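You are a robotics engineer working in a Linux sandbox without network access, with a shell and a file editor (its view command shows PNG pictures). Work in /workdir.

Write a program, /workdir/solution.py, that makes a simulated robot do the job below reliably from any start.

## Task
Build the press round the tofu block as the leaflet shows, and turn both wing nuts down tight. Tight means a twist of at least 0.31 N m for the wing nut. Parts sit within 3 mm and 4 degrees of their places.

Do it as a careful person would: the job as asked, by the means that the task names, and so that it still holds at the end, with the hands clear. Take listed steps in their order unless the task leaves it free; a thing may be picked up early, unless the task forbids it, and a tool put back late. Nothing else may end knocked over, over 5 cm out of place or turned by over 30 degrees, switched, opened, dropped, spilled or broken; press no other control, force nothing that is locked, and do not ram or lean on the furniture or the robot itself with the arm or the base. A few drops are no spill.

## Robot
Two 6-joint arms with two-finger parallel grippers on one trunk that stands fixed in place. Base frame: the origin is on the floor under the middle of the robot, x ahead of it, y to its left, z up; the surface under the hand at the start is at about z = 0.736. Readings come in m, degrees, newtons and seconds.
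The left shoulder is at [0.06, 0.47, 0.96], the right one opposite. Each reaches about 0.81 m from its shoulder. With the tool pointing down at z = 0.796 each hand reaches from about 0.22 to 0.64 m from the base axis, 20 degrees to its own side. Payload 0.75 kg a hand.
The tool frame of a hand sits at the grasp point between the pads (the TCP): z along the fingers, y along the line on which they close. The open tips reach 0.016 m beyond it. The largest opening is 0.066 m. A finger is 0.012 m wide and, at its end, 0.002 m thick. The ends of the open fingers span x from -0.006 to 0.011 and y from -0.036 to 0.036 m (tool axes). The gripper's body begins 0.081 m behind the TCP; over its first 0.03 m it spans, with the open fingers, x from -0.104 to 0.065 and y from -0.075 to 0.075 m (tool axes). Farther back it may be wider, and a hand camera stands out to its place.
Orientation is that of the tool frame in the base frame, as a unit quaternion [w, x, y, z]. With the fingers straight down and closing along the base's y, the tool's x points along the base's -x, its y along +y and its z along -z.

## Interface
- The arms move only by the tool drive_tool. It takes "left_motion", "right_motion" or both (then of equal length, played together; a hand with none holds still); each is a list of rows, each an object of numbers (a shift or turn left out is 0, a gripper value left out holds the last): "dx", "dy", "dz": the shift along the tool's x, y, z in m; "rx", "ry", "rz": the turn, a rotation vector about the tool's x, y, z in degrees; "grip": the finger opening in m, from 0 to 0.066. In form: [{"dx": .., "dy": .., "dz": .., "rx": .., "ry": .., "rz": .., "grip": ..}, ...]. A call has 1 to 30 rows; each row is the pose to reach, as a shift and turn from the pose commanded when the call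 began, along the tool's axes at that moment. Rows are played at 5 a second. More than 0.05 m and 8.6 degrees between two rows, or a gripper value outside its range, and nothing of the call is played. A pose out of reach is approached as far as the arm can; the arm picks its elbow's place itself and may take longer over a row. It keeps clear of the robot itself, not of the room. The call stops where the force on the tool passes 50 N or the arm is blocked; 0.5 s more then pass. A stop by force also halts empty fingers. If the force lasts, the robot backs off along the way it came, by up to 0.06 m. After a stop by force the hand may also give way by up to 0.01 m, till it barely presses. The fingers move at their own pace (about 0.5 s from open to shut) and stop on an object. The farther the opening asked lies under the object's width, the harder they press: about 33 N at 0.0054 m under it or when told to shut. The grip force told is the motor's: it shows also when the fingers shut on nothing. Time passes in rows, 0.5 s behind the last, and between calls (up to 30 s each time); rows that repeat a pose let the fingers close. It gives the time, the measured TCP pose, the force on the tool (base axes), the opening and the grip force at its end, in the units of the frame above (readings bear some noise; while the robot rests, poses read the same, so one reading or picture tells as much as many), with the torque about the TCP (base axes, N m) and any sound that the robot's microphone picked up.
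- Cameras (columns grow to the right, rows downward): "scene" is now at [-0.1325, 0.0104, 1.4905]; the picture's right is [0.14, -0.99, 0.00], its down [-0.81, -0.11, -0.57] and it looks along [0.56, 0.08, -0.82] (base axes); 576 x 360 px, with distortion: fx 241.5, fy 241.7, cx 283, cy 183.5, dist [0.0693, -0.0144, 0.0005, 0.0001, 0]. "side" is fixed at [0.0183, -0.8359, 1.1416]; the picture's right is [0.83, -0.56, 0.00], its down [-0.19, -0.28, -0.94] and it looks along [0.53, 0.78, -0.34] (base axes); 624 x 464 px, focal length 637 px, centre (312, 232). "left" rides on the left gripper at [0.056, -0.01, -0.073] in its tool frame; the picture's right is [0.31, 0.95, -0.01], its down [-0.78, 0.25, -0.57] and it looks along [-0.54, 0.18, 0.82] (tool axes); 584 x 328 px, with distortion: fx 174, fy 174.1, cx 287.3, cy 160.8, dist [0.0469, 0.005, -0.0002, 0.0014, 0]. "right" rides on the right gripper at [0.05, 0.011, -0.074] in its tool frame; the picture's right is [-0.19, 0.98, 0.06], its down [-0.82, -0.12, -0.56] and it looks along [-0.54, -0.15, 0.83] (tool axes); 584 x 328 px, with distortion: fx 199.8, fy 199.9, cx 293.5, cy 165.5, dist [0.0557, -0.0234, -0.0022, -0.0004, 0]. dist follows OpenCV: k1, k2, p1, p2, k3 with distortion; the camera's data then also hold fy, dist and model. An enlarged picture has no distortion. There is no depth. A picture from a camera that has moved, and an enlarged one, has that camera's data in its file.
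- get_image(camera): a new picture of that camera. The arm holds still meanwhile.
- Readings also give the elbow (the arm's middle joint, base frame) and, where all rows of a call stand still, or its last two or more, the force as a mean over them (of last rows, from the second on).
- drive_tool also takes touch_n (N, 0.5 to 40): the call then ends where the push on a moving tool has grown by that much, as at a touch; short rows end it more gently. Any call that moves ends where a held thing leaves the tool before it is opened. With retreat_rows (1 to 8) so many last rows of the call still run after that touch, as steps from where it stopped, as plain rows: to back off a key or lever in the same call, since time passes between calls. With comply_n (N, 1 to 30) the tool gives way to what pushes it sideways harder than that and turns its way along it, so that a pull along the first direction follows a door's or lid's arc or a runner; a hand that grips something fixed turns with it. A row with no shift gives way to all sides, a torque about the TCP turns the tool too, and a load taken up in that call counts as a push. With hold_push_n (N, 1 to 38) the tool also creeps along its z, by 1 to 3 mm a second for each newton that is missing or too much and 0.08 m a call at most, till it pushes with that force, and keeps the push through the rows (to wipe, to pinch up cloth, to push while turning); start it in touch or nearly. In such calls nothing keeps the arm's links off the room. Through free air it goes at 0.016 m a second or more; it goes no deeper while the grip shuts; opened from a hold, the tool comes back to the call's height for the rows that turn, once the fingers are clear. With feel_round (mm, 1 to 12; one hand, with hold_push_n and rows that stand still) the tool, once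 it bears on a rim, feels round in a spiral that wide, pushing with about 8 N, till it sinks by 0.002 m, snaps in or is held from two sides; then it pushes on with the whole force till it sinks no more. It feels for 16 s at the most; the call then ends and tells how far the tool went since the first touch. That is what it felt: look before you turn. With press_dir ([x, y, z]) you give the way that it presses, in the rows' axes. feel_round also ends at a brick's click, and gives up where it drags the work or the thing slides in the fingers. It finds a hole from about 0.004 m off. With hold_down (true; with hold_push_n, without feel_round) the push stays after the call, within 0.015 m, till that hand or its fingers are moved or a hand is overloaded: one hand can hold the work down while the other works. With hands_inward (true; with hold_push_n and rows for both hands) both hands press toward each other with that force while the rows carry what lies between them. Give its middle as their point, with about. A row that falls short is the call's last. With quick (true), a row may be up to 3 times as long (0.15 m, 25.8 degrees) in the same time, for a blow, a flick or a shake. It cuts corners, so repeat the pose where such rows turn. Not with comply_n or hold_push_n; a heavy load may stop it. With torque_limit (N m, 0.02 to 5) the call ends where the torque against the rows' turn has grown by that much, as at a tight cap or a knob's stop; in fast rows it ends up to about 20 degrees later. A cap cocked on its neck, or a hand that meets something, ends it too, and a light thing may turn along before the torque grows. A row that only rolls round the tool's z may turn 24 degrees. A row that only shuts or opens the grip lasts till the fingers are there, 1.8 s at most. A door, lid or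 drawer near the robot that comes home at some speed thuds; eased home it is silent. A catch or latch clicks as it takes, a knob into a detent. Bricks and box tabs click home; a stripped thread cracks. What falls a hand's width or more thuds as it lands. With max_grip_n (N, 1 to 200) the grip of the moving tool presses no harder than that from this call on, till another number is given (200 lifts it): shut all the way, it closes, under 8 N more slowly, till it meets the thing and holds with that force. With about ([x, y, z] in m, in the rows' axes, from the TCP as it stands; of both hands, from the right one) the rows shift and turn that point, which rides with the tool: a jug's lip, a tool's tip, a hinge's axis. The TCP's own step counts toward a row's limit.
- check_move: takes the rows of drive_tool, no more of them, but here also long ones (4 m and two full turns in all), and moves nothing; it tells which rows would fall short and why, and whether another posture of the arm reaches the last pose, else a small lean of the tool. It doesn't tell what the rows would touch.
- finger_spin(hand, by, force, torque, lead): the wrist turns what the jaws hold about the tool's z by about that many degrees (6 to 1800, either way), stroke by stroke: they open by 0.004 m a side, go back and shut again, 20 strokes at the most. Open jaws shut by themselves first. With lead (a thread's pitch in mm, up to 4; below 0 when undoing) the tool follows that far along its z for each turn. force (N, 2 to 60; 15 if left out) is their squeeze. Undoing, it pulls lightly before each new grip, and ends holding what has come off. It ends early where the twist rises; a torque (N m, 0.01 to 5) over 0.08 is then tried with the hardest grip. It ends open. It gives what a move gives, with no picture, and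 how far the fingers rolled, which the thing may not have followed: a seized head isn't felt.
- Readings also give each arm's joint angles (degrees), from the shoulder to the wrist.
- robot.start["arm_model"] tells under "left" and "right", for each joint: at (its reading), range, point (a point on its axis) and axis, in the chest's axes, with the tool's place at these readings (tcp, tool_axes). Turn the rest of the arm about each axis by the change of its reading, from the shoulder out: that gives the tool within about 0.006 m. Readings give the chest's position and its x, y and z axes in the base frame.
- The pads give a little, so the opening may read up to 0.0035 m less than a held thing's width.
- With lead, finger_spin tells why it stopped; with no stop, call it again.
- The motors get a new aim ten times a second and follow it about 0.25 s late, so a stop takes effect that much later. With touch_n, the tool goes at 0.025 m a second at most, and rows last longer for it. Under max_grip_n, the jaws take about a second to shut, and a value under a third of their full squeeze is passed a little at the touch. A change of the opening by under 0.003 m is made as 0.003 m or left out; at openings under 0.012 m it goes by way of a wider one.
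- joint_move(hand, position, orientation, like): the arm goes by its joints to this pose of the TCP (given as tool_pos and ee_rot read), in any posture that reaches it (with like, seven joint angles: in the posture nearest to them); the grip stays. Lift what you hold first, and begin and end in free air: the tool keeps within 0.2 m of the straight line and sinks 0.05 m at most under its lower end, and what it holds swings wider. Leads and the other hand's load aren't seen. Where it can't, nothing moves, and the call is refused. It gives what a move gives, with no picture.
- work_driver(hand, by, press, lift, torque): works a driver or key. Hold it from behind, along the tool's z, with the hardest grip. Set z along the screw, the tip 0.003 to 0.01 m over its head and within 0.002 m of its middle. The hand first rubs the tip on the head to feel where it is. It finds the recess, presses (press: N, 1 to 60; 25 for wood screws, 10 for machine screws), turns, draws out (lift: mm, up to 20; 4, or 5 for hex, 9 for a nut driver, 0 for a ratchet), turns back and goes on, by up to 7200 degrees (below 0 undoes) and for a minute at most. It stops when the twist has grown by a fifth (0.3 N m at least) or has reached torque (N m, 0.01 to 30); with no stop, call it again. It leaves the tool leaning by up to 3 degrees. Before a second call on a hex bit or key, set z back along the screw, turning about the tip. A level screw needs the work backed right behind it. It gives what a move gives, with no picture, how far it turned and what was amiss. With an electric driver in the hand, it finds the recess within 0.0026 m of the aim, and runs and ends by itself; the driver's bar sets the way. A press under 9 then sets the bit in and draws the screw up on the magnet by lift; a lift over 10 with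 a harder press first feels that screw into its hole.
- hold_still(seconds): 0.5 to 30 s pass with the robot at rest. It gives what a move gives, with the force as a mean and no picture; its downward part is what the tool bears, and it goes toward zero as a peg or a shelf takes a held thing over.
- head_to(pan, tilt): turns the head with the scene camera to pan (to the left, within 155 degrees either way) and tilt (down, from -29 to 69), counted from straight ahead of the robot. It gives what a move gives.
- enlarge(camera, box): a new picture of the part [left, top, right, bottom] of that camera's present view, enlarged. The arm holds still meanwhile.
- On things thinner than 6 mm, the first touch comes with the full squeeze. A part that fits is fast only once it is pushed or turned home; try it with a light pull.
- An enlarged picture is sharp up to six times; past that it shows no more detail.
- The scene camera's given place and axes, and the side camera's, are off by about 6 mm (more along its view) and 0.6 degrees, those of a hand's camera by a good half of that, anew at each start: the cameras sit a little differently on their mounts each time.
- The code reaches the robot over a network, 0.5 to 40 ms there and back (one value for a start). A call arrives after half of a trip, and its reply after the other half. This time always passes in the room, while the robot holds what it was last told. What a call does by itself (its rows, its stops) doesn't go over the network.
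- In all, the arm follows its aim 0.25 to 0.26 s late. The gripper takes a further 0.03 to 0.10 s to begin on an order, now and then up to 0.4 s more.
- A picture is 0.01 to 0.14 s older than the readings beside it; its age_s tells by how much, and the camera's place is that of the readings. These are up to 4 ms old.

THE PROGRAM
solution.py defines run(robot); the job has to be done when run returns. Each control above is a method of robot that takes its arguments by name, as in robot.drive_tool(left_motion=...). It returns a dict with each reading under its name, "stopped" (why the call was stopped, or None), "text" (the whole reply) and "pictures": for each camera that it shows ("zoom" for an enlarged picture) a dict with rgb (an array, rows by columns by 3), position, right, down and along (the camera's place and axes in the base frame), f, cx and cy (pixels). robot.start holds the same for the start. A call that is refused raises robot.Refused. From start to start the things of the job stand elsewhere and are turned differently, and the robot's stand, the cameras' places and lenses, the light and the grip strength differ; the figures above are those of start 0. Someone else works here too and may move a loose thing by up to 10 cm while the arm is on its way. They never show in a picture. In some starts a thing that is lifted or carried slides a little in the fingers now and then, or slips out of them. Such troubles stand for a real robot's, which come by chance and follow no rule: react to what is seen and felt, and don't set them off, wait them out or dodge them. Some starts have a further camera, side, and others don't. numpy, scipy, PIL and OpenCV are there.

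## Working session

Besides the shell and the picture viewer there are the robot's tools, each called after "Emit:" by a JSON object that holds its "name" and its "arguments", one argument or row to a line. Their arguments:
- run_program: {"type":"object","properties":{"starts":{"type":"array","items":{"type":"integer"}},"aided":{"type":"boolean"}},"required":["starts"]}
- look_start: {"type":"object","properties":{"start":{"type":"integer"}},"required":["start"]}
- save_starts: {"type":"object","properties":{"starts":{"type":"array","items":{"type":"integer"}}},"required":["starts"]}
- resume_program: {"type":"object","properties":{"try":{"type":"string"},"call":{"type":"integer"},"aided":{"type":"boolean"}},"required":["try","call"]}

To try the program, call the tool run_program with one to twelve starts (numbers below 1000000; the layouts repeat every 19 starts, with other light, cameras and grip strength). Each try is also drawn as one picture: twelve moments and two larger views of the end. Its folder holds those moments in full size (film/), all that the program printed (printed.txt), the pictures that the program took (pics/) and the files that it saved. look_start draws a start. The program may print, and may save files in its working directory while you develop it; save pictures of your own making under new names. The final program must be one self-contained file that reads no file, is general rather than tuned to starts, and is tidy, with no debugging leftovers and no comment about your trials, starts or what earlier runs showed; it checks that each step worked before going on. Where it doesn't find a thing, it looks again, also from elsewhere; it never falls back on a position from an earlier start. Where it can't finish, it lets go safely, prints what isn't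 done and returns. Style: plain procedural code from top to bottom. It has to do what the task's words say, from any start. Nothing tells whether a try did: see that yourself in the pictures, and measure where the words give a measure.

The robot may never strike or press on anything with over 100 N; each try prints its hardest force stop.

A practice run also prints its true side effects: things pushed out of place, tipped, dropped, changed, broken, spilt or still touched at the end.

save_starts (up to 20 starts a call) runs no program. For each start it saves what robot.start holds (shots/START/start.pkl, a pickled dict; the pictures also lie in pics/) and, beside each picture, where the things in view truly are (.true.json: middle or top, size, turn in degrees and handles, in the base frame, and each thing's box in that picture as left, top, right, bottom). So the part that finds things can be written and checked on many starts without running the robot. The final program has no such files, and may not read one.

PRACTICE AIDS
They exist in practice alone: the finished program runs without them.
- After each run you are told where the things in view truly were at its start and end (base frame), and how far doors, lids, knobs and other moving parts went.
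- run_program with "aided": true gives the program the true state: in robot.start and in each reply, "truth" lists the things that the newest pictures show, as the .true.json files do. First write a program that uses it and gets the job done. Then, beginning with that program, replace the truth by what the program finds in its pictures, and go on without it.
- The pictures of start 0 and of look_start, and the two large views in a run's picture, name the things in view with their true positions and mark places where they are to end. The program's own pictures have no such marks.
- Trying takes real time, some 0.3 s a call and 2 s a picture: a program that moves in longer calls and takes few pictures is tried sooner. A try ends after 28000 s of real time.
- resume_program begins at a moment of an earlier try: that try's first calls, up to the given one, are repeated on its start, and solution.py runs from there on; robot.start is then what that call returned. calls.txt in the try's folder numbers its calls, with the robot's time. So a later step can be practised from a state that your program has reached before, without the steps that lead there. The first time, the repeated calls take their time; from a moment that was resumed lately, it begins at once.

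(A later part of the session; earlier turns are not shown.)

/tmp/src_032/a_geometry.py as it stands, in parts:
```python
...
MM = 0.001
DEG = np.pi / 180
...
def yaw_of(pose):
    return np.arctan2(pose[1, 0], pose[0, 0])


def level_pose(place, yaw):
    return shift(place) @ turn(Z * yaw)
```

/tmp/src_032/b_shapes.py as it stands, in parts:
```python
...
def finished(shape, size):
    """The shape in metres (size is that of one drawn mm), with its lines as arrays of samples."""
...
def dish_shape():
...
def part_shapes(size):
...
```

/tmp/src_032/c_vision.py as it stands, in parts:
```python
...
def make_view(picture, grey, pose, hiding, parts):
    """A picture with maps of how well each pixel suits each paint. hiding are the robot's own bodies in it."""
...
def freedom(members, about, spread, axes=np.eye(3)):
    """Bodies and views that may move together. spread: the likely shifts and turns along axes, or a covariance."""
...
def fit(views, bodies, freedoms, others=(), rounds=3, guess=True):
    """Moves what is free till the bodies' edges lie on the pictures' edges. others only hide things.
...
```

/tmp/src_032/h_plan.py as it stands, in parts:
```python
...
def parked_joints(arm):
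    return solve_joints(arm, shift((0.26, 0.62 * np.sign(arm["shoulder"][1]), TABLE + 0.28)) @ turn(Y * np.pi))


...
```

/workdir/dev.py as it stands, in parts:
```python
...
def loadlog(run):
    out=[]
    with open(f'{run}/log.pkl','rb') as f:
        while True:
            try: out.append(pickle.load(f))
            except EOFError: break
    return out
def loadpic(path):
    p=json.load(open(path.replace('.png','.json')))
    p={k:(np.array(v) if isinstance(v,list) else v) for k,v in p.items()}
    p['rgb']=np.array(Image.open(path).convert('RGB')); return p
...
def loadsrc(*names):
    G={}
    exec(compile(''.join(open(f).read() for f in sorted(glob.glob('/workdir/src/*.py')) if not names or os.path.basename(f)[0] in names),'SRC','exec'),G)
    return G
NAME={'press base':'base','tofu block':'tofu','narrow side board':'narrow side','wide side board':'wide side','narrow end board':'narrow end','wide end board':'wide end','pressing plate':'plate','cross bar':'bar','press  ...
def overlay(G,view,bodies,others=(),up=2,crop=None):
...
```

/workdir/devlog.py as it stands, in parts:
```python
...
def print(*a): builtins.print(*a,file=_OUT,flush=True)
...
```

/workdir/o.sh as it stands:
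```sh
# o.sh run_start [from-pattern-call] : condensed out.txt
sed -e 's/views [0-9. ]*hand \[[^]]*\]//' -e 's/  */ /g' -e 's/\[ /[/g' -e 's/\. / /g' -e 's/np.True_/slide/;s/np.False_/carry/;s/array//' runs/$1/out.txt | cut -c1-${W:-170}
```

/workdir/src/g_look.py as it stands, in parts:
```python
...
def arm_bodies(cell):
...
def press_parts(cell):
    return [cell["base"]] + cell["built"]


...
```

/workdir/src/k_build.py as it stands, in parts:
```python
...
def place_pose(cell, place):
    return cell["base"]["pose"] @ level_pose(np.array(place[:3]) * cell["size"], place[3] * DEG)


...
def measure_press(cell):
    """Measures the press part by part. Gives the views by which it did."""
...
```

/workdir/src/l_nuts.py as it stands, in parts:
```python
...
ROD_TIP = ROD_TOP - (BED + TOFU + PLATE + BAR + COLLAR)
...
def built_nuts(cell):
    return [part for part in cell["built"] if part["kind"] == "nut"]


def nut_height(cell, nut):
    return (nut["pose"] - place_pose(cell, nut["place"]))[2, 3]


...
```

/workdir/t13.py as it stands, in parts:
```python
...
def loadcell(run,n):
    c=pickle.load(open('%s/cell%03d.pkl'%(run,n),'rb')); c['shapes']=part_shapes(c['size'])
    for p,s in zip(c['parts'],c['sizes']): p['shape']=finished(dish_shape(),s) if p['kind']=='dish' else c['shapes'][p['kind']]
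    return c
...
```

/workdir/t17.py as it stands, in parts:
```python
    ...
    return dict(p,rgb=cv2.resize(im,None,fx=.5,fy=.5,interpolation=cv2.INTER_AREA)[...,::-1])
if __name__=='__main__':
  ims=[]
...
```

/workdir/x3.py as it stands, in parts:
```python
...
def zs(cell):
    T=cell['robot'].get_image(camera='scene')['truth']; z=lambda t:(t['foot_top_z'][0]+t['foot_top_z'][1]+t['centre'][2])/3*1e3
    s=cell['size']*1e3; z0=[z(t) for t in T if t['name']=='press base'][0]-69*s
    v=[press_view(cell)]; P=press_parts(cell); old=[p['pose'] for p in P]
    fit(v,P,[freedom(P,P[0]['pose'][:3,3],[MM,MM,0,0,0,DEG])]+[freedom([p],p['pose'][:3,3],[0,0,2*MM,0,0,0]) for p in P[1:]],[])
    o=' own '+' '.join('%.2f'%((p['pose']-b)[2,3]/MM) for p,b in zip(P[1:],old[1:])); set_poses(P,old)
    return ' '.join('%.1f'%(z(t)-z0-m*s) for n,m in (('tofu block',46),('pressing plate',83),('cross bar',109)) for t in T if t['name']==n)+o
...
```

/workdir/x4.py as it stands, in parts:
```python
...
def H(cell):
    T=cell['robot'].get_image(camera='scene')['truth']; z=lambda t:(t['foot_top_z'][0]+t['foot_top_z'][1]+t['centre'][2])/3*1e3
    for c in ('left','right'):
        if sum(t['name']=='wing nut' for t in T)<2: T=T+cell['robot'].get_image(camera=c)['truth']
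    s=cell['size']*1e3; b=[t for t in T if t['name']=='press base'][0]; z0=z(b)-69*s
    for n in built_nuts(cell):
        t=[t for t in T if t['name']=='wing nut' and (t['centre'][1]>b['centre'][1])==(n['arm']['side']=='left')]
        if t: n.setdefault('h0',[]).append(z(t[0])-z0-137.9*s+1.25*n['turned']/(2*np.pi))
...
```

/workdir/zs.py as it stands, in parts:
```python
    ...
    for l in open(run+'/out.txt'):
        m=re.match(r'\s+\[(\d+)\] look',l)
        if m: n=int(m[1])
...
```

```bash
cd /workdir; for s in 1 39 58 77 96 134 133 23 62; do echo == $s; grep -h '^CYCLE' runs/037_start$s/out.txt | cut -c7-170 | head -7; done; W=150 ./o.sh 037_start153 | head -50
```

```text
== 1
C 0.78/0.41 0.39/0.41 0.39/-0.21 -0.24/-0.21 -0.24/-0.27!-0.07,0.03 -0.86/-0.27 -0.86/-0.26!0.02,-0.00
F 0.37/0.40 -0.25/-0.22 -0.88/-0.85 -1.50/-1.47
A 0.36/0.39 -0.26/-0.23 -0.89/-0.85 -1.51/-1.48
D 0.12/0.34 0.12/0.19 0.12/-0.44 -0.51/-0.44 -0.51/-1.06 -1.15/-1.06
E 0.32/0.39 -0.30/-0.24 -0.92/-0.86 -1.55/-1.49
B 0.31/0.38 -0.31/-0.24 -0.38/-0.23!-0.01,-0.04 -0.43/-0.19!0.01,-0.00
C 0.74/0.38 0.30/0.38 0.30/-0.24 -0.32/-0.24 -0.32/-0.87 -0.95/-0.87
== 39
A 0.42/0.41 -0.21/-0.21 -0.83/-0.84 -1.46/-1.46
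D 0.57/0.20 0.16/0.20 0.16/-0.42 -0.44/-0.42 -0.44/-1.05 -1.08/-1.05
F -0.25/-0.24 -0.88/-0.86 -1.50/-1.49
B 0.36/0.39 -0.26/-0.24 -0.89/-0.86 -1.52/-1.49
E 0.35/0.38 -0.28/-0.24 -0.90/-0.86 -1.53/-1.49
C 0.77/0.38 0.33/0.38 0.33/-0.24 -0.30/-0.24 -0.30/-0.87 -0.92/-0.87 -0.93/-1.49
A 0.31/0.39 -0.31/-0.24 -0.94/-0.86
== 58
C 0.56/0.40 0.36/0.40!0.07,0.16 0.36/0.40!0.02,0.02 0.36/0.40!0.03,0.00 0.35/0.40!0.02,-0.02 0.35/0.40!0.01,0.02 0.35/0.39!0.02,-0.05 0.35/0.39!-0.02,-0.01 0.35/0.4
E 0.34/0.38!0.02,0.19 0.34/0.38!0.07,-0.03 0.34/0.38!0.07,-0.01 0.34/0.37!0.03,0.05 0.34/0.37!0.02,0.01 0.35/0.37!0.01,0.07 0.35/0.36!0.02,-0.01 0.34/0.36!0.03,-0.0
F 0.33/0.35!0.02,0.14 0.33/0.35!0.00,-0.02
B 0.32/0.35!0.06,-0.02 0.32/0.35!0.14,0.01
D 0.60/0.37 0.28/0.37 0.28/-0.25!0.04,-0.05 -0.28/-0.25!-0.03,0.69
== 77
C 0.63/0.26 0.22/0.26 0.22/-0.36 -0.35/-0.36!-0.03,0.07 -0.35/-0.36!0.03,0.09
== 96
E 0.36/0.32 -0.27/-0.30 -0.89/-0.93
== 134
C 0.68/0.36 0.30/0.36 0.29/-0.27 -0.33/-0.27 -0.32/-0.82!-0.02,-0.08 -0.95/-0.82 -0.94/-0.83!0.03,-0.07
F 0.30/0.36 -0.32/-0.27 -0.95/-0.89
A 0.28/0.35 -0.35/-0.28 -0.97/-0.90
D 0.72/0.14 0.04/0.14 0.04/-0.48 -0.60/-0.48 -0.60/-1.11 -1.21/-1.11
B 0.27/0.35 -0.36/-0.28 -0.99/-0.90
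E 0.24/0.34 -0.38/-0.28 -1.00/-0.91
C 0.38/0.33 0.23/0.33 0.23/-0.29 -0.40/-0.29 -0.40/-0.92 -1.03/-0.92
== 133
D 0.62/0.02 0.01/0.02 0.01/-0.60 -0.62/-0.60 -0.62/-1.23
C 0.43/0.23 0.22/0.23 0.22/-0.40 -0.41/-0.39 -0.41/-1.02 -1.04/-1.02
A 0.20/0.24 -0.43/-0.38 -1.05/-1.01
E 0.18/0.23 -0.44/-0.38 -1.06/-1.01
B 0.17/0.23 -0.45/-0.38 -1.08/-1.01
F 0.15/0.24 -0.47/-0.39 -1.09/-1.01
D 0.29/0.03 -0.07/0.03 -0.07/-0.59 -0.68/-0.59 -0.68/-1.22
== 23
A 0.50/0.49 0.09/0.07!-0.04,0.01 0.07/0.06!0.00,0.02
F 0.49/0.48 0.07/0.07!-0.05,0.03 0.06/0.06!-0.03,0.05
E 0.49/0.49 0.07/0.08!-0.05,0.02 0.06/0.07!0.05,-0.01
B -0.15/-0.14!0.01,0.00 -0.15/-0.13!0.12,0.04
D 0.50/0.25 0.21/0.25 0.21/-0.38 -0.38/-0.38!-0.01,0.31 -0.38/-0.41!0.05,-0.00
== 62
 review
 dish [0.82, 0.81, 0.84, 0.91, 0.91, 0.91, 0.9, 0.88, 0.95, 0.88]
 TRUE yaw -101.0
 checkpoint 35
 [38] look base m 0.94/486 moved [0 0 0 0 0 0.1]
 [43] look base m 0.95/311 moved [0.2 -0.2 0 0 0 -0.2]
[0.7 -1.6 6.6 -0.6 -0.5 0.1]
[-0.1 -1.1 3.5 -0.1 -0.3 0.2]
 [53] look base m 0.98/289 moved [0.3 1.5 0 0 0 -0.3]
 TRUE yaw -90.0
 checkpoint 54
PLAN dish 5.4 right at [-77 26 7.] tilt -0 lean -42 w3 o13 (slide, ([-154.8, -46.4, 0 , 0 , 0 , -15 ]))
 [62] look dish m 0.85/120 moved [-0.6 -0.5 0 0 0 -0.2]
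 [62] look dish m 0.84/120 moved [-0.6 -0.6 0 0 0 -0.2]
 [62] look dish m 0.84/116 moved [-7.3 30.8 0 0 0 -0.4]
 [62] look dish m 0.77/114 moved [9.4 -34.7 0 0 0 2.8]
 centre [-0.5 0 -0.3 -0.2 0.1 0.2] 0.5
 sink 2.9 [0.4 -0 3.1 0.3 -0.2 -0.2]
 sink 0.7 [0.7 0.5 2.8 0.1 -0.4 0.3]
 sink -1.5 [0.8 0.5 2.4 0.1 -0.4 0.4]
 centre [0.8 0.5 2.4 0.1 -0.4 0.4] 1.1
 pick miss [-0.8 -0.5 -2.4 -0.1 0.4 -0.4] opening 2.7 of 3.270000000000001
 opened 18.599999999999998
 review tofu 0.98 [4.2 -1.4 -1.6] dish 0.94 [8.3 -0.4 -1.8]
PLAN tofu 0.1 right at [0 0 13.] tilt 12 lean 0 w54 o66 
 [80] look tofu m 0.90/175 moved [-0.6 0.4 0 0 0 0.1]
 centre [0.7 -0.3 0.9 -0.2 -0.4 0 ] 0.8
 sink 2.1 [-2.2 -2 -1.5 -0.6 0.4 -0 ]
 centre [-2.2 -2 -1.5 -0.6 0.4 -0 ] 3.2
 centre [-0.1 -0.2 -1.3 -0.2 -0.3 -0.2] 0.4
 grip 51.6 3.7
 grip 50.8 2.9
 grip 50.8 3.4
 grip 50.5 3.3
 grip 45.900000000000006 7.2
 grip 45.6 6.6
 grip 45.6 6.6
 pick miss [0.1 0.2 1.3 0.2 0.3 0.2] opening 45.6 of 54.03656756831908
 [94] look tofu m 0.31/185 moved [1.2 0.4 -2.6 0.1 2.8 0.5]
 [94] look tofu m 0.94/163 moved [-1.7 0.7 -26.3 0.7 -0 0.1]
Trouble the tofu has slid in the fingers
 grip 45.6 6.5
 grip 45.6 6.9
 grip 45.6 6.8
 grip 45.6 7.0
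 grip 45.6 6.2
 grip 45.6 6.7
 grip 45.6 6.8
 [102] STOP drive_tool stopped in row 5 (right hand): the held thing left the tool; the commanded pose is now the measured one
Traceback (most recent call last):
```

```bash
cd /workdir && for s in 1 39 134 133; do echo == $s $(grep -c STOP runs/037_start$s/out.txt); grep -h '^CYCLE' runs/037_start$s/out.txt | cut -c7-170 | tail -n +8; done; grep -h "\['" runs/037_start*/out.txt | sed 's/\[[0-9]*\]//' | sort | uniq -c | head; ls runs/037_start23 | grep -v 'look\|cell'; ls runs | grep '^029\|^025'; grep -l 'turned back' -r runs/*/*.txt | head
```

```text
== 1 5
F -0.34/-0.25 -0.97/-0.87
A -0.35/-0.26 -0.98/-0.88
D 0.24/0.16 0.02/0.16 0.02/-0.47 -0.60/-0.47 -0.60/-1.09 -1.21/-1.09
== 39 0
D 0.59/0.18 0.07/0.18 0.07/-0.45 -0.55/-0.45 -0.55/-1.08 -1.17/-1.08
F 0.28/0.37 -0.34/-0.26 -0.97/-0.88
== 134 2
F 0.21/0.32 -0.42/-0.30 -1.04/-0.93
A 0.24/-0.32 0.19/-0.32 -0.43/-0.94 -1.06/-1.57
== 133 1
C 0.58/0.25 0.15/0.25 0.14/-0.38 -0.48/-0.38 -0.48/-1.00 -1.11/-1.00
A 0.12/0.25 -0.50/-0.38 -1.13/-1.00
E 0.11/0.24 -0.51/-0.38 -1.14/-1.00
B 0.11/0.25 -0.51/-0.37 -1.14/-1.00
      1     raise Failed(f"the {arm['held']['kind']} has slid in the fingers")
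calls.txt
film
film.png
log.pkl
near046.pkl
near046_0.jpg
near046_1.jpg
near046_2.jpg
near046_3.jpg
near061.pkl
near061_0.jpg
near061_1.jpg
near061_2.jpg
near061_3.jpg
near243.pkl
near243_0.jpg
near243_1.jpg
near243_2.jpg
near243_3.jpg
out.txt
pics
printed.txt
solution.py
025_start19
025_start20
025_start21
025_start22
025_start23
025_start24
025_start25
025_start26
025_start27
029_start57
029_start58
029_start59
029_start60
029_start61
029_start62
```

```bash
cd /workdir && export PYTHONPATH=$PYTHONPATH:/workdir && for s in 58 77 96 23 62; do echo == $s; grep -v centre runs/037_start$s/out.txt | grep -B9 Traceback | cut -c1-150; done; cat m.py
```

```text
== 58
  [1437] STOP drive_tool stopped in row 7 (right hand): the held thing left the tool; the commanded pose is now the measured one
  [1444] look nut m 0.10/244 views 0.20 0.16 0.40 hand [ 0. -0.  0.  0. -0. -0.] moved [0.  0.1 1.1 0.  0.  7.8]
  [1444] look nut m 0.17/199 views 0.33 0.27 0.46 hand [ 0. -0. -0. -0. -0. -0.] moved [-0.  -2.9 -2.1  0.   0.   7.3]
  [1447] look nut m 0.11/207 views 0.19 0.16 0.39 hand [ 0. -0.  0.  0. -0. -0.] moved [ 0.   0.2 -0.1  0.   0.   1.4]
  [1447] look nut m 0.27/227 views 0.37 0.32 0.50 hand [ 0. -0.  0.  0. -0. -0.] moved [-0.7 -0.3 -1.7  0.   0.  -2.9]
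  [1450] look nut m 0.22/240 views 0.23 0.17 0.42 hand [ 0. -0.  0.  0. -0. -0.] moved [-0.2  0.2 -1.4  0.   0.  -2.7]
  [1450] look nut m 0.14/251 views 0.33 0.30 0.49 hand [ 0. -0.  0.  0. -0. -0.] moved [ 0.3  0.1  2.8  0.   0.  31.7]
  [1453] look nut m 0.16/261 views 0.23 0.18 0.38 hand [ 0. -0.  0.  0. -0. -0.] moved [ -0.2   0.1   0.4   0.    0.  -11.4]
  [1453] look nut m 0.17/274 views 0.32 0.28 0.48 hand [ 0. -0.  0.  0. -0. -0.] moved [  0.9   0.7   3.1   0.    0.  -12.3]
Traceback (most recent call last):
== 77
  [924] STOP drive_tool stopped in row 7 (right hand): the held thing left the tool; the commanded pose is now the measured one
  [931] look nut m 0.26/216 views 0.21 0.22 0.38 hand [ 0.  0. -0.  0.  0.  0.] moved [-0.  -0.1  1.4  0.   0.  -7.5]
  [931] look nut m 0.15/224 views 0.22 0.24 0.44 hand [ 0. -0. -0. -0.  0. -0.] moved [ -0.4   0.6   0.9   0.    0.  -37.4]
  [934] look nut m 0.13/248 views 0.16 0.17 0.36 hand [-0. -0.  0.  0. -0. -0.] moved [-0.1  0.2  0.4  0.   0.   3.6]
  [934] look nut m 0.19/222 views 0.22 0.22 0.44 hand [-0. -0.  0.  0. -0. -0.] moved [ -0.9   0.1  -6.1   0.    0.  -23.4]
  [937] look nut m 0.26/212 views 0.18 0.21 0.37 hand [-0. -0.  0.  0. -0. -0.] moved [0.  0.3 0.8 0.  0.  9.7]
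  [937] look nut m 0.16/190 views 0.22 0.26 0.43 hand [ 0. -0.  0. -0. -0. -0.] moved [ 0.2  0.6 -1.9  0.   0.  51.6]
  [940] look nut m 0.20/264 views 0.15 0.12 0.36 hand [ 0. -0.  0.  0. -0. -0.] moved [-0.   0.2  2.2  0.   0.  -9.3]
  [940] look nut m 0.09/195 views 0.20 0.22 0.42 hand [ 0. -0.  0. -0. -0. -0.] moved [ 0.9 -2.2 -4.9  0.   0.  16.3]
Traceback (most recent call last):
== 96
  [919] STOP joint_move stopped (left hand): the held thing left the tool; the commanded pose is now the measured one
  [925] look nut m 0.20/203 views 0.22 0.19 0.35 hand [ 0. -0. -0. -0. -0. -0.] moved [ 0.  -0.3 -1.9  0.   0.   5.6]
  [925] look nut m 0.17/195 views 0.20 0.13 0.35 hand [ 0. -0.  0.  0. -0. -0.] moved [  1.    0.9   7.2   0.    0.  -26.2]
  [928] look nut m 0.15/210 views 0.18 0.16 0.36 hand [ 0. -0.  0.  0. -0. -0.] moved [ 0.  -0.3 -2.9  0.   0.  -4.8]
  [928] look nut m 0.14/186 views 0.24 0.18 0.34 hand [ 0. -0. -0. -0. -0. -0.] moved [  0.4  -1.   -0.8   0.    0.  -27.6]
  [931] look nut m 0.14/223 views 0.21 0.17 0.35 hand [ 0. -0.  0.  0. -0. -0.] moved [-0.1  0.2 -1.2  0.   0.  -6.2]
  [931] look nut m 0.13/244 views 0.21 0.14 0.35 hand [ 0. -0. -0. -0.  0. -0.] moved [ 1.9 -0.1  4.1  0.   0.  -3.2]
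  [934] look nut m 0.14/243 views 0.19 0.13 0.37 hand [ 0. -0. -0. -0. -0. -0.] moved [-0.  -0.3 -2.6  0.   0.   4.2]
  [934] look nut m 0.16/187 views 0.22 0.16 0.33 hand [ 0. -0. -0.  0. -0. -0.] moved [ -0.   -0.6  -4.1   0.    0.  -68.2]
Traceback (most recent call last):
== 23
   TRUE yaw -92.0 t 0.4 p 1.5 b 2.3 c 0.6 c 1.4 n 0.5 n 1.3
  [1301] look nut m 0.07/206 views 0.09 0.06 0.17 hand [ 0. -0.  0.  0.  0. -0.] moved [-0.1 -0.  -1.7  0.   0.  10.5]
  [1301] look nut m 0.06/248 views 0.15 0.14 0.22 hand [ 0.  0. -0.  0.  0.  0.] moved [  0.4  -0.2   1.1   0.    0.  -14.8]
  [1304] look nut m 0.03/207 views 0.08 0.04 0.18 hand [-0. -0. -0. -0. -0. -0.] moved [ 0.   0.   0.5  0.   0.  -7.1]
  [1304] look nut m 0.10/184 views 0.16 0.15 0.22 hand [ 0.  0. -0. -0.  0. -0.] moved [ -0.1  -0.2  -3.    0.    0.  -56.4]
  [1307] look nut m 0.03/182 views 0.08 0.04 0.18 hand [-0. -0.  0.  0.  0. -0.] moved [-0.   0.1  0.1  0.   0.  -4. ]
  [1307] look nut m 0.05/191 views 0.15 0.14 0.21 hand [ 0.  0. -0. -0.  0. -0.] moved [ -0.9   0.1  -4.4   0.    0.  -10.6]
  [1310] look nut m 0.00/210 views 0.07 0.04 0.18 hand [ 0. -0.  0. -0.  0. -0.] moved [-0.   0.  -0.   0.   0.   0.1]
  [1310] look nut m 0.01/262 views 0.14 0.13 0.22 hand [ 0.  0. -0. -0.  0. -0.] moved [ 0.1 -0.   0.6  0.   0.  -2.1]
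Traceback (most recent call last):
== 62
   NUT h -0.35 right base [354.3 -37.2] 88.8
  [970] look nut m 0.13/231 views 0.18 0.11 0.25 hand [ 0. -0. -0. -0.  0. -0.] moved [-0.2  0.2  0.6  0.   0.  -0.9]
  [970] look nut m 0.25/198 views 0.32 0.20 0.43 hand [-0. -0.  0.  0.  0.  0.] moved [ -0.9   2.2  -7.    0.    0.  -47.2]
  [973] look nut m 0.13/170 views 0.19 0.11 0.22 hand [ 0. -0.  0.  0.  0. -0.] moved [-0.1 -0.  -1.8  0.   0.   0.6]
  [973] look nut m 0.19/175 views 0.27 0.17 0.33 hand [ 0. -0. -0.  0.  0.  0.] moved [ -0.5   0.7  -1.2   0.    0.  -23.3]
  [976] look nut m 0.25/207 views 0.19 0.15 0.24 hand [-0. -0. -0. -0. -0.  0.] moved [-0.   0.1 -0.7  0.   0.  -4.4]
  [976] look nut m 0.19/188 views 0.35 0.21 0.43 hand [ 0.  0. -0. -0.  0. -0.] moved [-1.9  0.9  0.2  0.   0.  -1.6]
  [979] look nut m 0.19/163 views 0.19 0.10 0.22 hand [-0.  0.  0. -0. -0.  0.] moved [-0.1  0.  -2.5  0.   0.  -4.6]
  [979] look nut m 0.27/135 views 0.35 0.22 0.43 hand [ 0.  0. -0. -0.  0.  0.] moved [-0.7 -1.2  0.5  0.   0.  13.2]
Traceback (most recent call last):
# m.py run cols scale names...
import sys,glob,cv2,numpy as np
run=glob.glob('/workdir/runs/%03d_*'%int(sys.argv[1]) if sys.argv[1].isdigit() else '/workdir/runs/'+sys.argv[1])[0]; cols=int(sys.argv[2]); W=int(sys.argv[3])
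fs=[f for n in sys.argv[4:] for f in sorted(glob.glob(run+'/'+n))]; ims=[cv2.imread(f) for f in fs]
ims=[cv2.resize(i,(W,W*i.shape[0]//i.shape[1]),interpolation=cv2.INTER_AREA if i.shape[1]>W else cv2.INTER_CUBIC) for i in ims]; h=max(i.shape[0] for i in ims)
M=np.zeros((h*((len(ims)+cols-1)//cols),W*cols,3),np.uint8)
for k,i in enumerate(ims):
    cv2.putText(i,fs[k].split('/')[-1][:-4],(3,12),0,.4,(0,255,255)); M[(k//cols)*h:(k//cols)*h+i.shape[0],(k%cols)*W:(k%cols+1)*W]=i
cv2.imwrite('/tmp/m.png',M)
```

```bash
cd /workdir && export PYTHONPATH=$PYTHONPATH:/workdir; for d in runs/035_*; do echo ${d:14} $(grep 'PLACED \(plate\|bar\|collar\)' $d/out.txt | sed 's/PLACED//; s/\[/ /' | awk '{printf "%s(%s %s) ",substr($1,1,1),$2,$3}') '|' $(grep '  PLATE' $d/out.txt | sed -n '1p;$p' | awk '{printf "p(%s %s) b(%s %s) ",$5,$6,$9,$10}'); grep TRUE $d/out.txt | tail -1 | cut -c18-220; done; grep -n 'def collar_shape' -A8 src/b_shapes.py;  grep -n 'def bar_shape' -A8 src/b_shapes.py; grep -n '"collar"\|"bar"' src/b_shapes.py
```

```text
102 p(0.9 -0.5) b(-0. -0.8) c(-0.7 0.8) c(-1.1 1.1) | p(-0.33 -1.68) b(-0.80 -0.08) p(-0.44 -1.77) b(-0.90 0.20)
 t 2.2 ns 0.8 ns 1.4 we 0.5 we 1.5 ws 1.2 ws 1.2 ne 0.9 ne 1.7 p 1.5 b 1.2 c 0.3 c 1.0 n 1.2 n 0.6
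118 p(0. -0.1) b(0.1 0.8) c(0. 0.7) c(0. -0.5) | p(0.10 -0.29) b(0.41 -0.06) p(-0.47 0.46) b(-0.01 0.41)
 t 2.0 ns 0.6 ns 0.4 we 0.7 we 0.8 ws 1.0 ws 0.8 ne 1.1 ne 1.0 p 1.1 b 1.0 c 1.0 c 0.7 n 0.8 n 1.1
133 p(0.2 -0.2) b(-1.4 0.8) c(0.5 -0.1) c(0.3 -0.5) | p(0.07 -0.23) b(0.74 1.08) p(-0.27 -0.30) b(0.80 2.28)
 t 1.3 ns 0.6 ns 0.6 we 0.5 we 0.9 ws 1.2 ws 0.7 ne 1.3 ne 0.4 p 2.0 b !(-0.9 -1.1 -2.1 0) c 2.0 c 1.7 n 2.0 n 2.0
134 p(-0.1 0.) b(0. -0.6) c(0.4 0.6) c(-0.1 0.2) | p(0.11 0.02) b(-0.88 -0.41) p(-1.19 -0.25) b(-0.38 0.49)
 t 1.1 ns 0.7 ns 1.0 we 1.1 we 0.7 ws 0.9 ws 0.6 ne 1.1 ne 0.7 p !(0.9 1.1 -2.4 -1) b !(1.0 0.1 -2.2 0) c !(-0.1 0.3 -2.6 0) c 1.6 n !(-0.1 0.3 -2.4 -0) n 1.5
135 p(-0.3 0.6) b(-0.8 1.4) c(-0.3 0.9) c(-0.8 1.) | p(0.51 -0.60) b(0.94 -0.38) p(0.70 -0.08) b(1.08 -0.28)
 t 1.0 ns 1.0 ns 0.8 we 0.6 we 0.6 ws 1.0 ws 0.7 ne 0.7 ne 1.7 p 0.5 b 1.0 c 1.5 c 1.1 n 0.3 n 1.0
136 p(-0.2 0.6) b(-0.2 -0.5) c(-0.4 0.9) c(-0.6 1.4) | p(0.70 -0.28) b(1.52 0.34) p(-0.78 -0.33) b(-0.66 -0.34)
 t !(2.0 -1.0 -0.7 0) ns 1.7 ns 1.0 we 0.7 we 1.4 ws 1.3 ws 1.1 ne 2.3 ne 0.7 p 1.2 b 1.2 c 1.4 c 1.2 n 0.5 n 1.0
137 p(-0.2 1.1) b(-1.5 1.9) c(0.1 0.1) c(-0.2 0.2) | p(0.74 -0.97) b(1.18 0.68) p(0.05 -1.30) b(0.31 0.49)
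 t 2.3 ns 0.9 ns 0.6 we 0.6 we 0.6 ws 0.8 ws 0.7 ne 0.8 ne 0.9 p 0.4 b 1.5 c 0.5 c 0.5 n 0.3 n 1.3
138 p(0.5 -0.9) |
 t 0.7 ns !(2.0 -2.0 0.7 0) ns !(2.0 -1.0 0.7 1) we !(1.8 -2.0 0.7 0) we !(2.2 -1.0 0.7 0) ws !(3.0 -1.6 0.5 0) ws !(2.0 -1.4 0.5 0) ne !(3.2 -1.0 0.3 0) ne !(2.8 -2.0 0.3 0) p !(3.0 -1.0 0.2 1)
139 p(0.3 -0.1) b(-0.9 1.5) c(-0.3 0.3) c(-0.5 1.1) | p(0.08 -0.66) b(1.16 0.61) p(-0.15 -0.76) b(1.53 1.10)
 t 0.1 ns 0.6 ns 1.5 we 0.6 we 1.5 ws 0.2 ws 0.9 ne 0.6 ne 0.6 p 0.8 b !(-1.9 -1.1 -0.7 0) c 1.9 c 0.9 n 0.9 n 1.0
140 p(-0.1 0.4) b(-0.2 0.) c(-0.6 0.3) c(-0.6 0.4) | p(0.40 -0.29) b(-0.48 0.32) p(-1.10 -0.56) b(-1.26 0.29)
 t 0.1 ns 1.2 ns 0.9 we 1.1 we 1.0 ws 0.6 ws 0.6 ne 0.8 ne 0.8 p 1.2 b 2.1 c 0.9 c 1.2 n 0.6 n 0.6
141 p(-1.2 -0.8) b(-0.7 -0.2) c(0.6 0.2) c(-0.1 0.3) | p(-1.08 0.64) b(-0.50 0.78) p(-1.27 0.57) b(-0.69 0.43)
 t 1.0 ns 0.7 ns 1.8 we 0.3 we 1.2 ws 1.6 ws 1.2 ne 1.2 ne 1.0 p 2.2 b 1.4 c 1.2 c 0.6 n 0.6 n 0.6
96 p(0.1 0.6) b(0.2 -1.2) c(-0.5 0.3) c(-0.5 0.7) | p(0.10 -0.32) b(-1.44 -0.50) p(-1.36 -0.98) b(-1.68 0.39)
 t 1.5 ns 1.1 ns 1.2 we 0.7 we 1.4 ws 1.4 ws 1.1 ne 0.6 ne 1.3 p !(2.0 0.1 -2.4 0) b !(0.9 1.1 -2.2 0) c 2.1 c 1.7 n !(0.3 0.2 -2.5 0) n 1.6
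149:    shapes = {kind: new_shape() for kind in ("base", "plate", "bar", "collar", "nut", "tofu guard", "bar guard")}
159:    add_block(shapes["bar"], 244, 28, 0, BAR, 0.8, WOOD)
167:        add_circle(shapes["bar"], (x, 0, BAR), 4.8, Z, -1, 0.0, WOOD, 0.5)
172:    for kind, paint, radius, hole, high in (("collar", GREEN, 10.8, 4.7, COLLAR), ("nut", WOOD, 8.25, 4.2, HUB)):
```

```bash
cd /workdir && export PYTHONPATH=$PYTHONPATH:/workdir && cat dev.py | head -30; cat > hs.py <<'E'
# hs.py glob : nut start heights: truth vs hand cameras vs head camera
import sys,re,glob,pickle,os
from dev import loadlog,loadpic
exec(''.join(open(f).read() for f in sorted(glob.glob('/workdir/src/*.py'))))
z=lambda t:(t['foot_top_z'][0]+t['foot_top_z'][1]+t['centre'][2])/3*1e3
def loadcell(f):
    cell=pickle.load(open(f,'rb')); cell['shapes']=part_shapes(cell['size'])
    for p,s in zip(cell['parts'],cell['sizes']): p['shape']=finished(dish_shape(),s) if p['kind']=='dish' else cell['shapes'][p['kind']]
    return cell
if __name__=='__main__':
  E=[]
  for run in sorted(glob.glob('runs/'+sys.argv[1])):
    lines=open(run+'/out.txt').read().split('\n'); k=[i for i,l in enumerate(lines) if l.startswith('  STROKE')]
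    if not k: continue
    n0=[int(l.split()[1]) for l in lines[:k[0]] if 'checkpoint' in l][-1]; cell=loadcell(run+'/cell%03d.pkl'%n0); size=cell['size']*1e3
    LL=loadlog(run); L={r['n']:r for n,kw,r in LL}; K={r['n']:(n,kw) for n,kw,r in LL}; nuts=built_nuts(cell); tr=[[],[]]; own=[[],[]]
    for l in lines:
        m=re.match(r'\s+\[(\d+)\] look',l)
        if m: n=int(m[1])
        if l.startswith('  STROKE') and 'twirl' in l:
            w=l.split(); T=sum((L[i].get('truth') or [] for i in range(n,n-7,-1)),[]); b=[t for t in T if t['name']=='press base'][0]
            for j,nut in enumerate(nuts):
                t=[t for t in T if t['name']=='wing nut' and (t['centre'][1]>b['centre'][1])==(nut['arm']['side']=='left')]
                if t: tr[j].append(z(t[0])-z(b)+69*size-137.9*size+1.25*int(w[5+j])/360)
                own[j].append(float(w[2+j].strip('*'))+1.25*int(w[5+j])/360)
    c=[i for i in (range(n0,0,-1) if '037' in run else range(n0+1,n0+9)) if K[i][0]=='enlarge' and K[i][1]['camera']=='scene'][0]
    f=glob.glob(run+'/pics/%03d_zoom*.png'%c)[0]; pic=loadpic(f)
    for a in cell['arms']: a['joints']=parked_joints(a)
    v=[make_view(pic,cell['scene']['grey'],cell['scene']['pose'],arm_bodies(cell),cell['parts'])]; press=press_parts(cell)
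    globals()['press_view']=lambda c:v[0]; measure_press(cell)
    for nut in nuts: nut['pose']=level_pose(np.r_[place_pose(cell,nut['place'])[:2,3],nut['pose'][2,3]],yaw_of(nut['pose']))
    fr=[freedom([cell['base']]+nuts,cell['base']['pose'][:3,3],[MM,MM,0,0,0,DEG])]+[freedom([p],p['pose'][:3,3],[0,0,2*MM,0,0,4*DEG]) for p in nuts]
    fit(v,[cell['base']]+nuts,fr,cell['built'][:-2])
    hd=[nut_height(cell,n)/MM+1.25*n['turned']/2/np.pi for n in nuts]; s=1 if nuts[0]['arm']['side']=='right' else -1
    e=[s*(np.mean(x[0])-np.mean(x[1])) for x in (tr,own,hd)]; E.append(e)
    st=' '.join('%.1f'%(float(l.split()[1])-ROD_TIP*size) if 'start' in l else '|' for l in lines if l.startswith(('   start','   PULL')))
    print(run[5:].replace('_start','/').ljust(8),'true %.2f %.2f'%tuple(np.mean(t)-ROD_TIP*size for t in tr),'diff true %5.2f hand %5.2f head %5.2f'%tuple(e),nuts[0]['arm']['side'][0],st[-70:])
  E=np.array(E); print('err mean',(E[:,1:]-E[:,:1]).mean(0),'sd',(E[:,1:]-E[:,:1]).std(0))
E
python hs.py '03[457]*' 2>&1 | tail -40
```

```text
import pickle, numpy as np, json, glob, os
from PIL import Image
def loadlog(run):
    out=[]
    with open(f'{run}/log.pkl','rb') as f:
        while True:
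            try: out.append(pickle.load(f))
            except EOFError: break
    return out
def loadpic(path):
    p=json.load(open(path.replace('.png','.json')))
    p={k:(np.array(v) if isinstance(v,list) else v) for k,v in p.items()}
    p['rgb']=np.array(Image.open(path).convert('RGB')); return p
import cv2
def loadsrc(*names):
    G={}
    exec(compile(''.join(open(f).read() for f in sorted(glob.glob('/workdir/src/*.py')) if not names or os.path.basename(f)[0] in names),'SRC','exec'),G)
    return G
NAME={'press base':'base','tofu block':'tofu','narrow side board':'narrow side','wide side board':'wide side','narrow end board':'narrow end','wide end board':'wide end','pressing plate':'plate','cross bar':'bar','press collar':'collar','wing nut':'nut'}
def overlay(G,view,bodies,others=(),up=2,crop=None):
    im=cv2.resize(view['rgb'],None,fx=up,fy=up,interpolation=cv2.INTER_CUBIC)
    s=G['visible_samples'](view,list(bodies),list(others)+view.get('hiding',[]),4)
    for p,c in zip(s['pixel'],s['crease']):
        q=((p+0.5)*up-0.5).round().astype(int)
        im[max(q[1],0):q[1]+1+(up>1),max(q[0],0):q[0]+1+(up>1)]=(0,255,255) if c else (255,0,255)
    return im
def montage(ims,cols,path):
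    h=max(i.shape[0] for i in ims); w=max(i.shape[1] for i in ims)
    M=np.zeros((h*((len(ims)+cols-1)//cols),w*cols,3),np.uint8)
    for k,i in enumerate(ims): M[(k//cols)*h:(k//cols)*h+i.shape[0],(k%cols)*w:(k%cols)*w+i.shape[1]]=i
Traceback (most recent call last):
  File "/workdir/hs.py", line 27, in <module>
    f=glob.glob(run+'/pics/%03d_zoom*.png'%c)[0]; pic=loadpic(f)
      ~~~~~~~~~~~~~~~~~~~~~~~~~~~~~~~~~~~~~~~^^^
IndexError: list index out of range
```

```bash
cd /workdir && for r in 034_start101 035_start133 037_start23; do ls runs/$r/pics | wc -l; ls runs/$r/pics | sort -n | tail -2; done; df -h . | tail -1
```

```text
1244
2313_scene.json
2313_scene.png
1108
1752_scene.json
1752_scene.png
988
1357_zoom.json
1357_zoom.png
/dev/vda        252G   21G   61G  26% /
```

```bash
cd /workdir && ls runs/035_start133/pics | sort -n | grep png | head -30 | tr '\n' ' '; head -12 runs/035_start133/calls.txt | cut -c1-100; tail -1 runs/035_start133/calls.txt | cut -c1-100; grep -n 'zoom' *.py | grep -v '^solution\|^hs' | head -5 | cut -c1-250
```

```text
000_left.png 000_right.png 000_scene.png 000_side.png 006_scene.png 007_zoom.png 008_zoom.png 009_zoom.png 012_left.png 014_left.png 017_left.png 019_left.png 022_left.png 027_right.png 029_right.png 032_right.png 034_right.png 037_right.png 040_zoom.png 041_zoom.png 042_zoom.png 043_zoom.png 044_zoom.png 045_zoom.png 046_zoom.png 049_right.png 050_zoom.png 053_right.png 054_zoom.png 058_right.png 1 0.8 s joint_move
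2 1.6 s joint_move
3 5.8 s drive_tool
4 7.0 s head_to
5 7.0 s get_image
6 7.1 s enlarge
7 7.2 s enlarge
8 7.3 s enlarge
9 42.4 s drive_tool
10 42.5 s get_image
11 45.9 s drive_tool
12 45.9 s get_image
1692 2492.6 s get_image
t1.py:8:fs=sorted(glob.glob(run+'/pics/*zoom.png'))
t17.py:3:    p=[r['pictures']['zoom'] for nm,k,r in loadlog(run) if r['n']==n][0]; im=cv2.imread(sorted(glob.glob(run+'/look%03d_*.jpg'%n))[-1])
t4.py:5:fs=sorted(glob.glob('runs/005_start0/pics/*zoom.png'))
t4.py:10:fs=[f'runs/002_start0/pics/{i:03d}_zoom.png' for i in range(8,13)]+[f'runs/004_start0/pics/{i:03d}_zoom.png' for i in range(25,32)]
```

```bash
cd /workdir && export PYTHONPATH=$PYTHONPATH:/workdir && cat >> dev.py <<'E'
def picfiles(run,LL=None):
    fs=sorted((f for f in glob.glob(run+'/pics/*.png') if '/000_' not in f[len(run):]),key=lambda f:int(os.path.basename(f).split('_')[0]))
    return dict(zip([r['n'] for n,k,r in (LL or loadlog(run)) if n in('enlarge','get_image')],fs))
E
sed -i "s/f=glob.glob(run+'\/pics\/%03d_zoom\*.png'%c)\[0\]/f=picfiles(run,LL)[c]/; s/import loadlog,loadpic/import loadlog,loadpic,picfiles/" hs.py; python hs.py '03[457]*' 2>&1 | tail -40
```

```text
034/101  true -1.40 -1.36 diff true -0.04 hand  0.22 head -0.71 r -0.9 -0.9 -1.7 -2.2 -3.2 | 3.0 3.0 0.5 -1.3 -3.3 |
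034/102  true -0.92 -1.51 diff true  0.59 hand  0.88 head  0.53 r 2.7 2.7 2.7 2.3 2.1 | 0.7 0.6 -0.6 -1.1 -2.0 |
034/117  true -1.03 -0.95 diff true -0.08 hand -0.15 head -0.47 r -0.4 -0.5 -0.7 -1.0 -1.4 | 4.1 4.0 1.5 -0.1 -2.0 |
034/118  true -2.51 -3.06 diff true  0.55 hand  0.60 head  0.67 r 2.1 2.1 1.9 1.5 -0.7 | 0.3 0.2 -0.8 -1.5 -2.8 |
034/119  true -1.84 -1.80 diff true -0.04 hand  0.37 head -0.40 r 0.1 -0.1 -0.5 -1.0 -1.8 | -0.0 -0.0 -0.7 -1.6 -2.5 |
034/122  true -3.24 -3.11 diff true -0.13 hand  0.40 head -0.93 r -2.9 -2.9 -3.1 -3.5 -3.8 | -2.5 -3.1 -3.7 -4.7 -5.6 |
034/58   true -2.07 -1.99 diff true -0.08 hand  0.40 head -0.00 r -1.0 -1.0 -1.8 -2.3 -2.9 | 2.2 2.1 -0.1 -1.3 -2.4 |
034/95   true -3.36 -3.77 diff true  0.41 hand  0.37 head  0.68 r 2.8 2.8 2.5 1.5 1.0 | 0.0 -1.0 -3.2 -5.1 -6.3 |
034/96   true -2.09 -2.39 diff true  0.30 hand  0.77 head  0.96 r 1.7 1.7 1.1 -0.2 -1.4 | 1.7 1.7 0.2 -1.2 -3.2 |
034/97   true -3.28 -3.34 diff true  0.06 hand -0.12 head  0.03 r -2.8 -2.8 -3.3 -3.6 -4.3 | -1.0 -1.0 -2.2 -3.3 -3.7 |
035/102  true -1.45 -1.47 diff true  0.03 hand  0.37 head -0.27 r -0.7 -0.8 -1.5 -1.8 -2.6 -3.0 | -0.5 -0.6 -1.8 -2.6 -3.7 -5.0 |
035/118  true -2.35 -3.01 diff true  0.66 hand  1.19 head  0.79 r 1.9 1.7 1.5 1.7 1.2 1.4 | -2.2 -2.4 -3.0 -3.9 -4.8 -5.5 |
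035/133  true -3.80 -3.85 diff true  0.04 hand  0.31 head  0.17 r -3.5 -3.6 -3.8 -4.1 -4.8 -5.3 | -2.1 -2.1 -3.1 -4.2 -3.3 -5.1 |
035/134  true -2.38 -2.28 diff true -0.10 hand  0.63 head  0.02 r -0.8 -0.8 -1.1 -1.4 -1.9 -2.3 | -0.7 -0.9 -1.7 -2.5 -3.3 -4.5 |
035/135  true -3.36 -3.43 diff true  0.06 hand  0.24 head  0.07 r -1.6 | -3.4 -3.4 -3.9 -3.8 -4.3 -4.7 | -1.7 -1.6 -2.9 -4.3 -4.9 -6.1 |
035/136  true -0.66 -0.85 diff true  0.19 hand  0.46 head -0.38 r 4.2 4.1 4.0 3.7 1.4 -0.2 | 2.6 2.5 0.4 -0.7 -2.1 -4.0 |
035/137  true -3.19 -3.19 diff true -0.00 hand  0.32 head -1.40 r -0.9 -1.7 -3.2 -4.1 -4.7 -6.0 | 5.8 1.1 -0.5 -1.8 -1.9 -3.5 |
035/139  true -1.56 -1.04 diff true -0.52 hand -0.47 head -0.42 r 1.7 0.6 0.1 -1.3 -2.5 -3.7 | 2.3 2.1 1.5 0.9 -0.1 -1.9 |
035/140  true -1.36 -1.35 diff true -0.01 hand  0.27 head  0.08 r 0.5 -0.7 -1.0 -2.0 -3.0 -3.4 | 2.9 1.4 0.4 -0.5 -1.2 -2.9 |
035/141  true -3.25 -3.06 diff true -0.19 hand  0.39 head -0.21 r -1.3 -1.3 -2.6 -3.1 -3.6 -4.4 | -2.2 -2.2 -3.8 -5.0 -5.8 -6.3 |
035/96   true -2.22 -2.33 diff true  0.11 hand  0.74 head  0.34 r 1.8 1.7 1.2 0.0 -0.3 -1.1 | 1.5 1.5 0.4 -1.4 -2.7 -4.3 |
037/1    true -2.28 -2.26 diff true -0.02 hand  0.54 head  0.21 r -0.8 -0.8 -2.3 -3.6 -5.4 -6.2 | 0.6 0.3 -1.5 -2.0 -2.9 -4.3 |
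037/133  true -3.83 -3.81 diff true -0.02 hand  0.28 head  0.66 r -3.5 -3.3 -3.7 -4.5 -4.6 -4.9 | -3.3 -3.4 -3.8 -4.1 -4.0 -5.1 |
037/134  true -2.39 -2.36 diff true -0.03 hand  0.68 head  0.55 r -0.9 -1.0 -1.9 -2.3 -2.6 -3.0 | 2.1 1.4 0.0 -0.5 -1.0 -1.7 |
037/23   true -3.15 -3.18 diff true  0.03 hand -0.07 head  0.26 r -1.2 -1.2 -2.5 -3.2 -3.8 -5.0 | -1.9 -1.9 -2.8 -4.0 -5.3 -6.4 |
037/39   true -2.25 -2.26 diff true  0.01 hand  0.56 head  0.46 r -0.4 -0.4 -1.0 -1.9 -2.2 -2.7 | -1.4 -1.4 -2.0 -3.0 -4.8 -6.4 |
037/58   true -2.09 -2.04 diff true -0.04 hand  0.43 head  0.28 r -0.7 -0.7 -1.8 -2.5 -2.9 -4.0 | -1.3 -1.5 -2.4 -3.3 -3.7 -5.3 |
037/62   true -2.00 -1.98 diff true -0.03 hand  0.17 head -0.19 r -0.1 -0.1 -1.8 -2.9 -4.4 -5.7 | -1.6 -1.6 -1.9 -2.1 -3.1 -4.4 |
037/77   true -2.49 -2.44 diff true -0.05 hand  0.38 head -0.08 r 1.1 -0.0 -0.9 -1.3 -1.9 -3.4 | 2.4 1.1 0.6 -0.2 -1.6 -3.0 |
037/96   true -2.31 -2.40 diff true  0.09 hand  0.65 head  0.53 r 2.0 2.1 0.7 0.1 -1.1 -1.6 | 1.0 1.0 -0.7 -1.4 -1.7 -3.2 |
err mean [0.33598971 0.00290232] sd [0.24128066 0.44182398]
```

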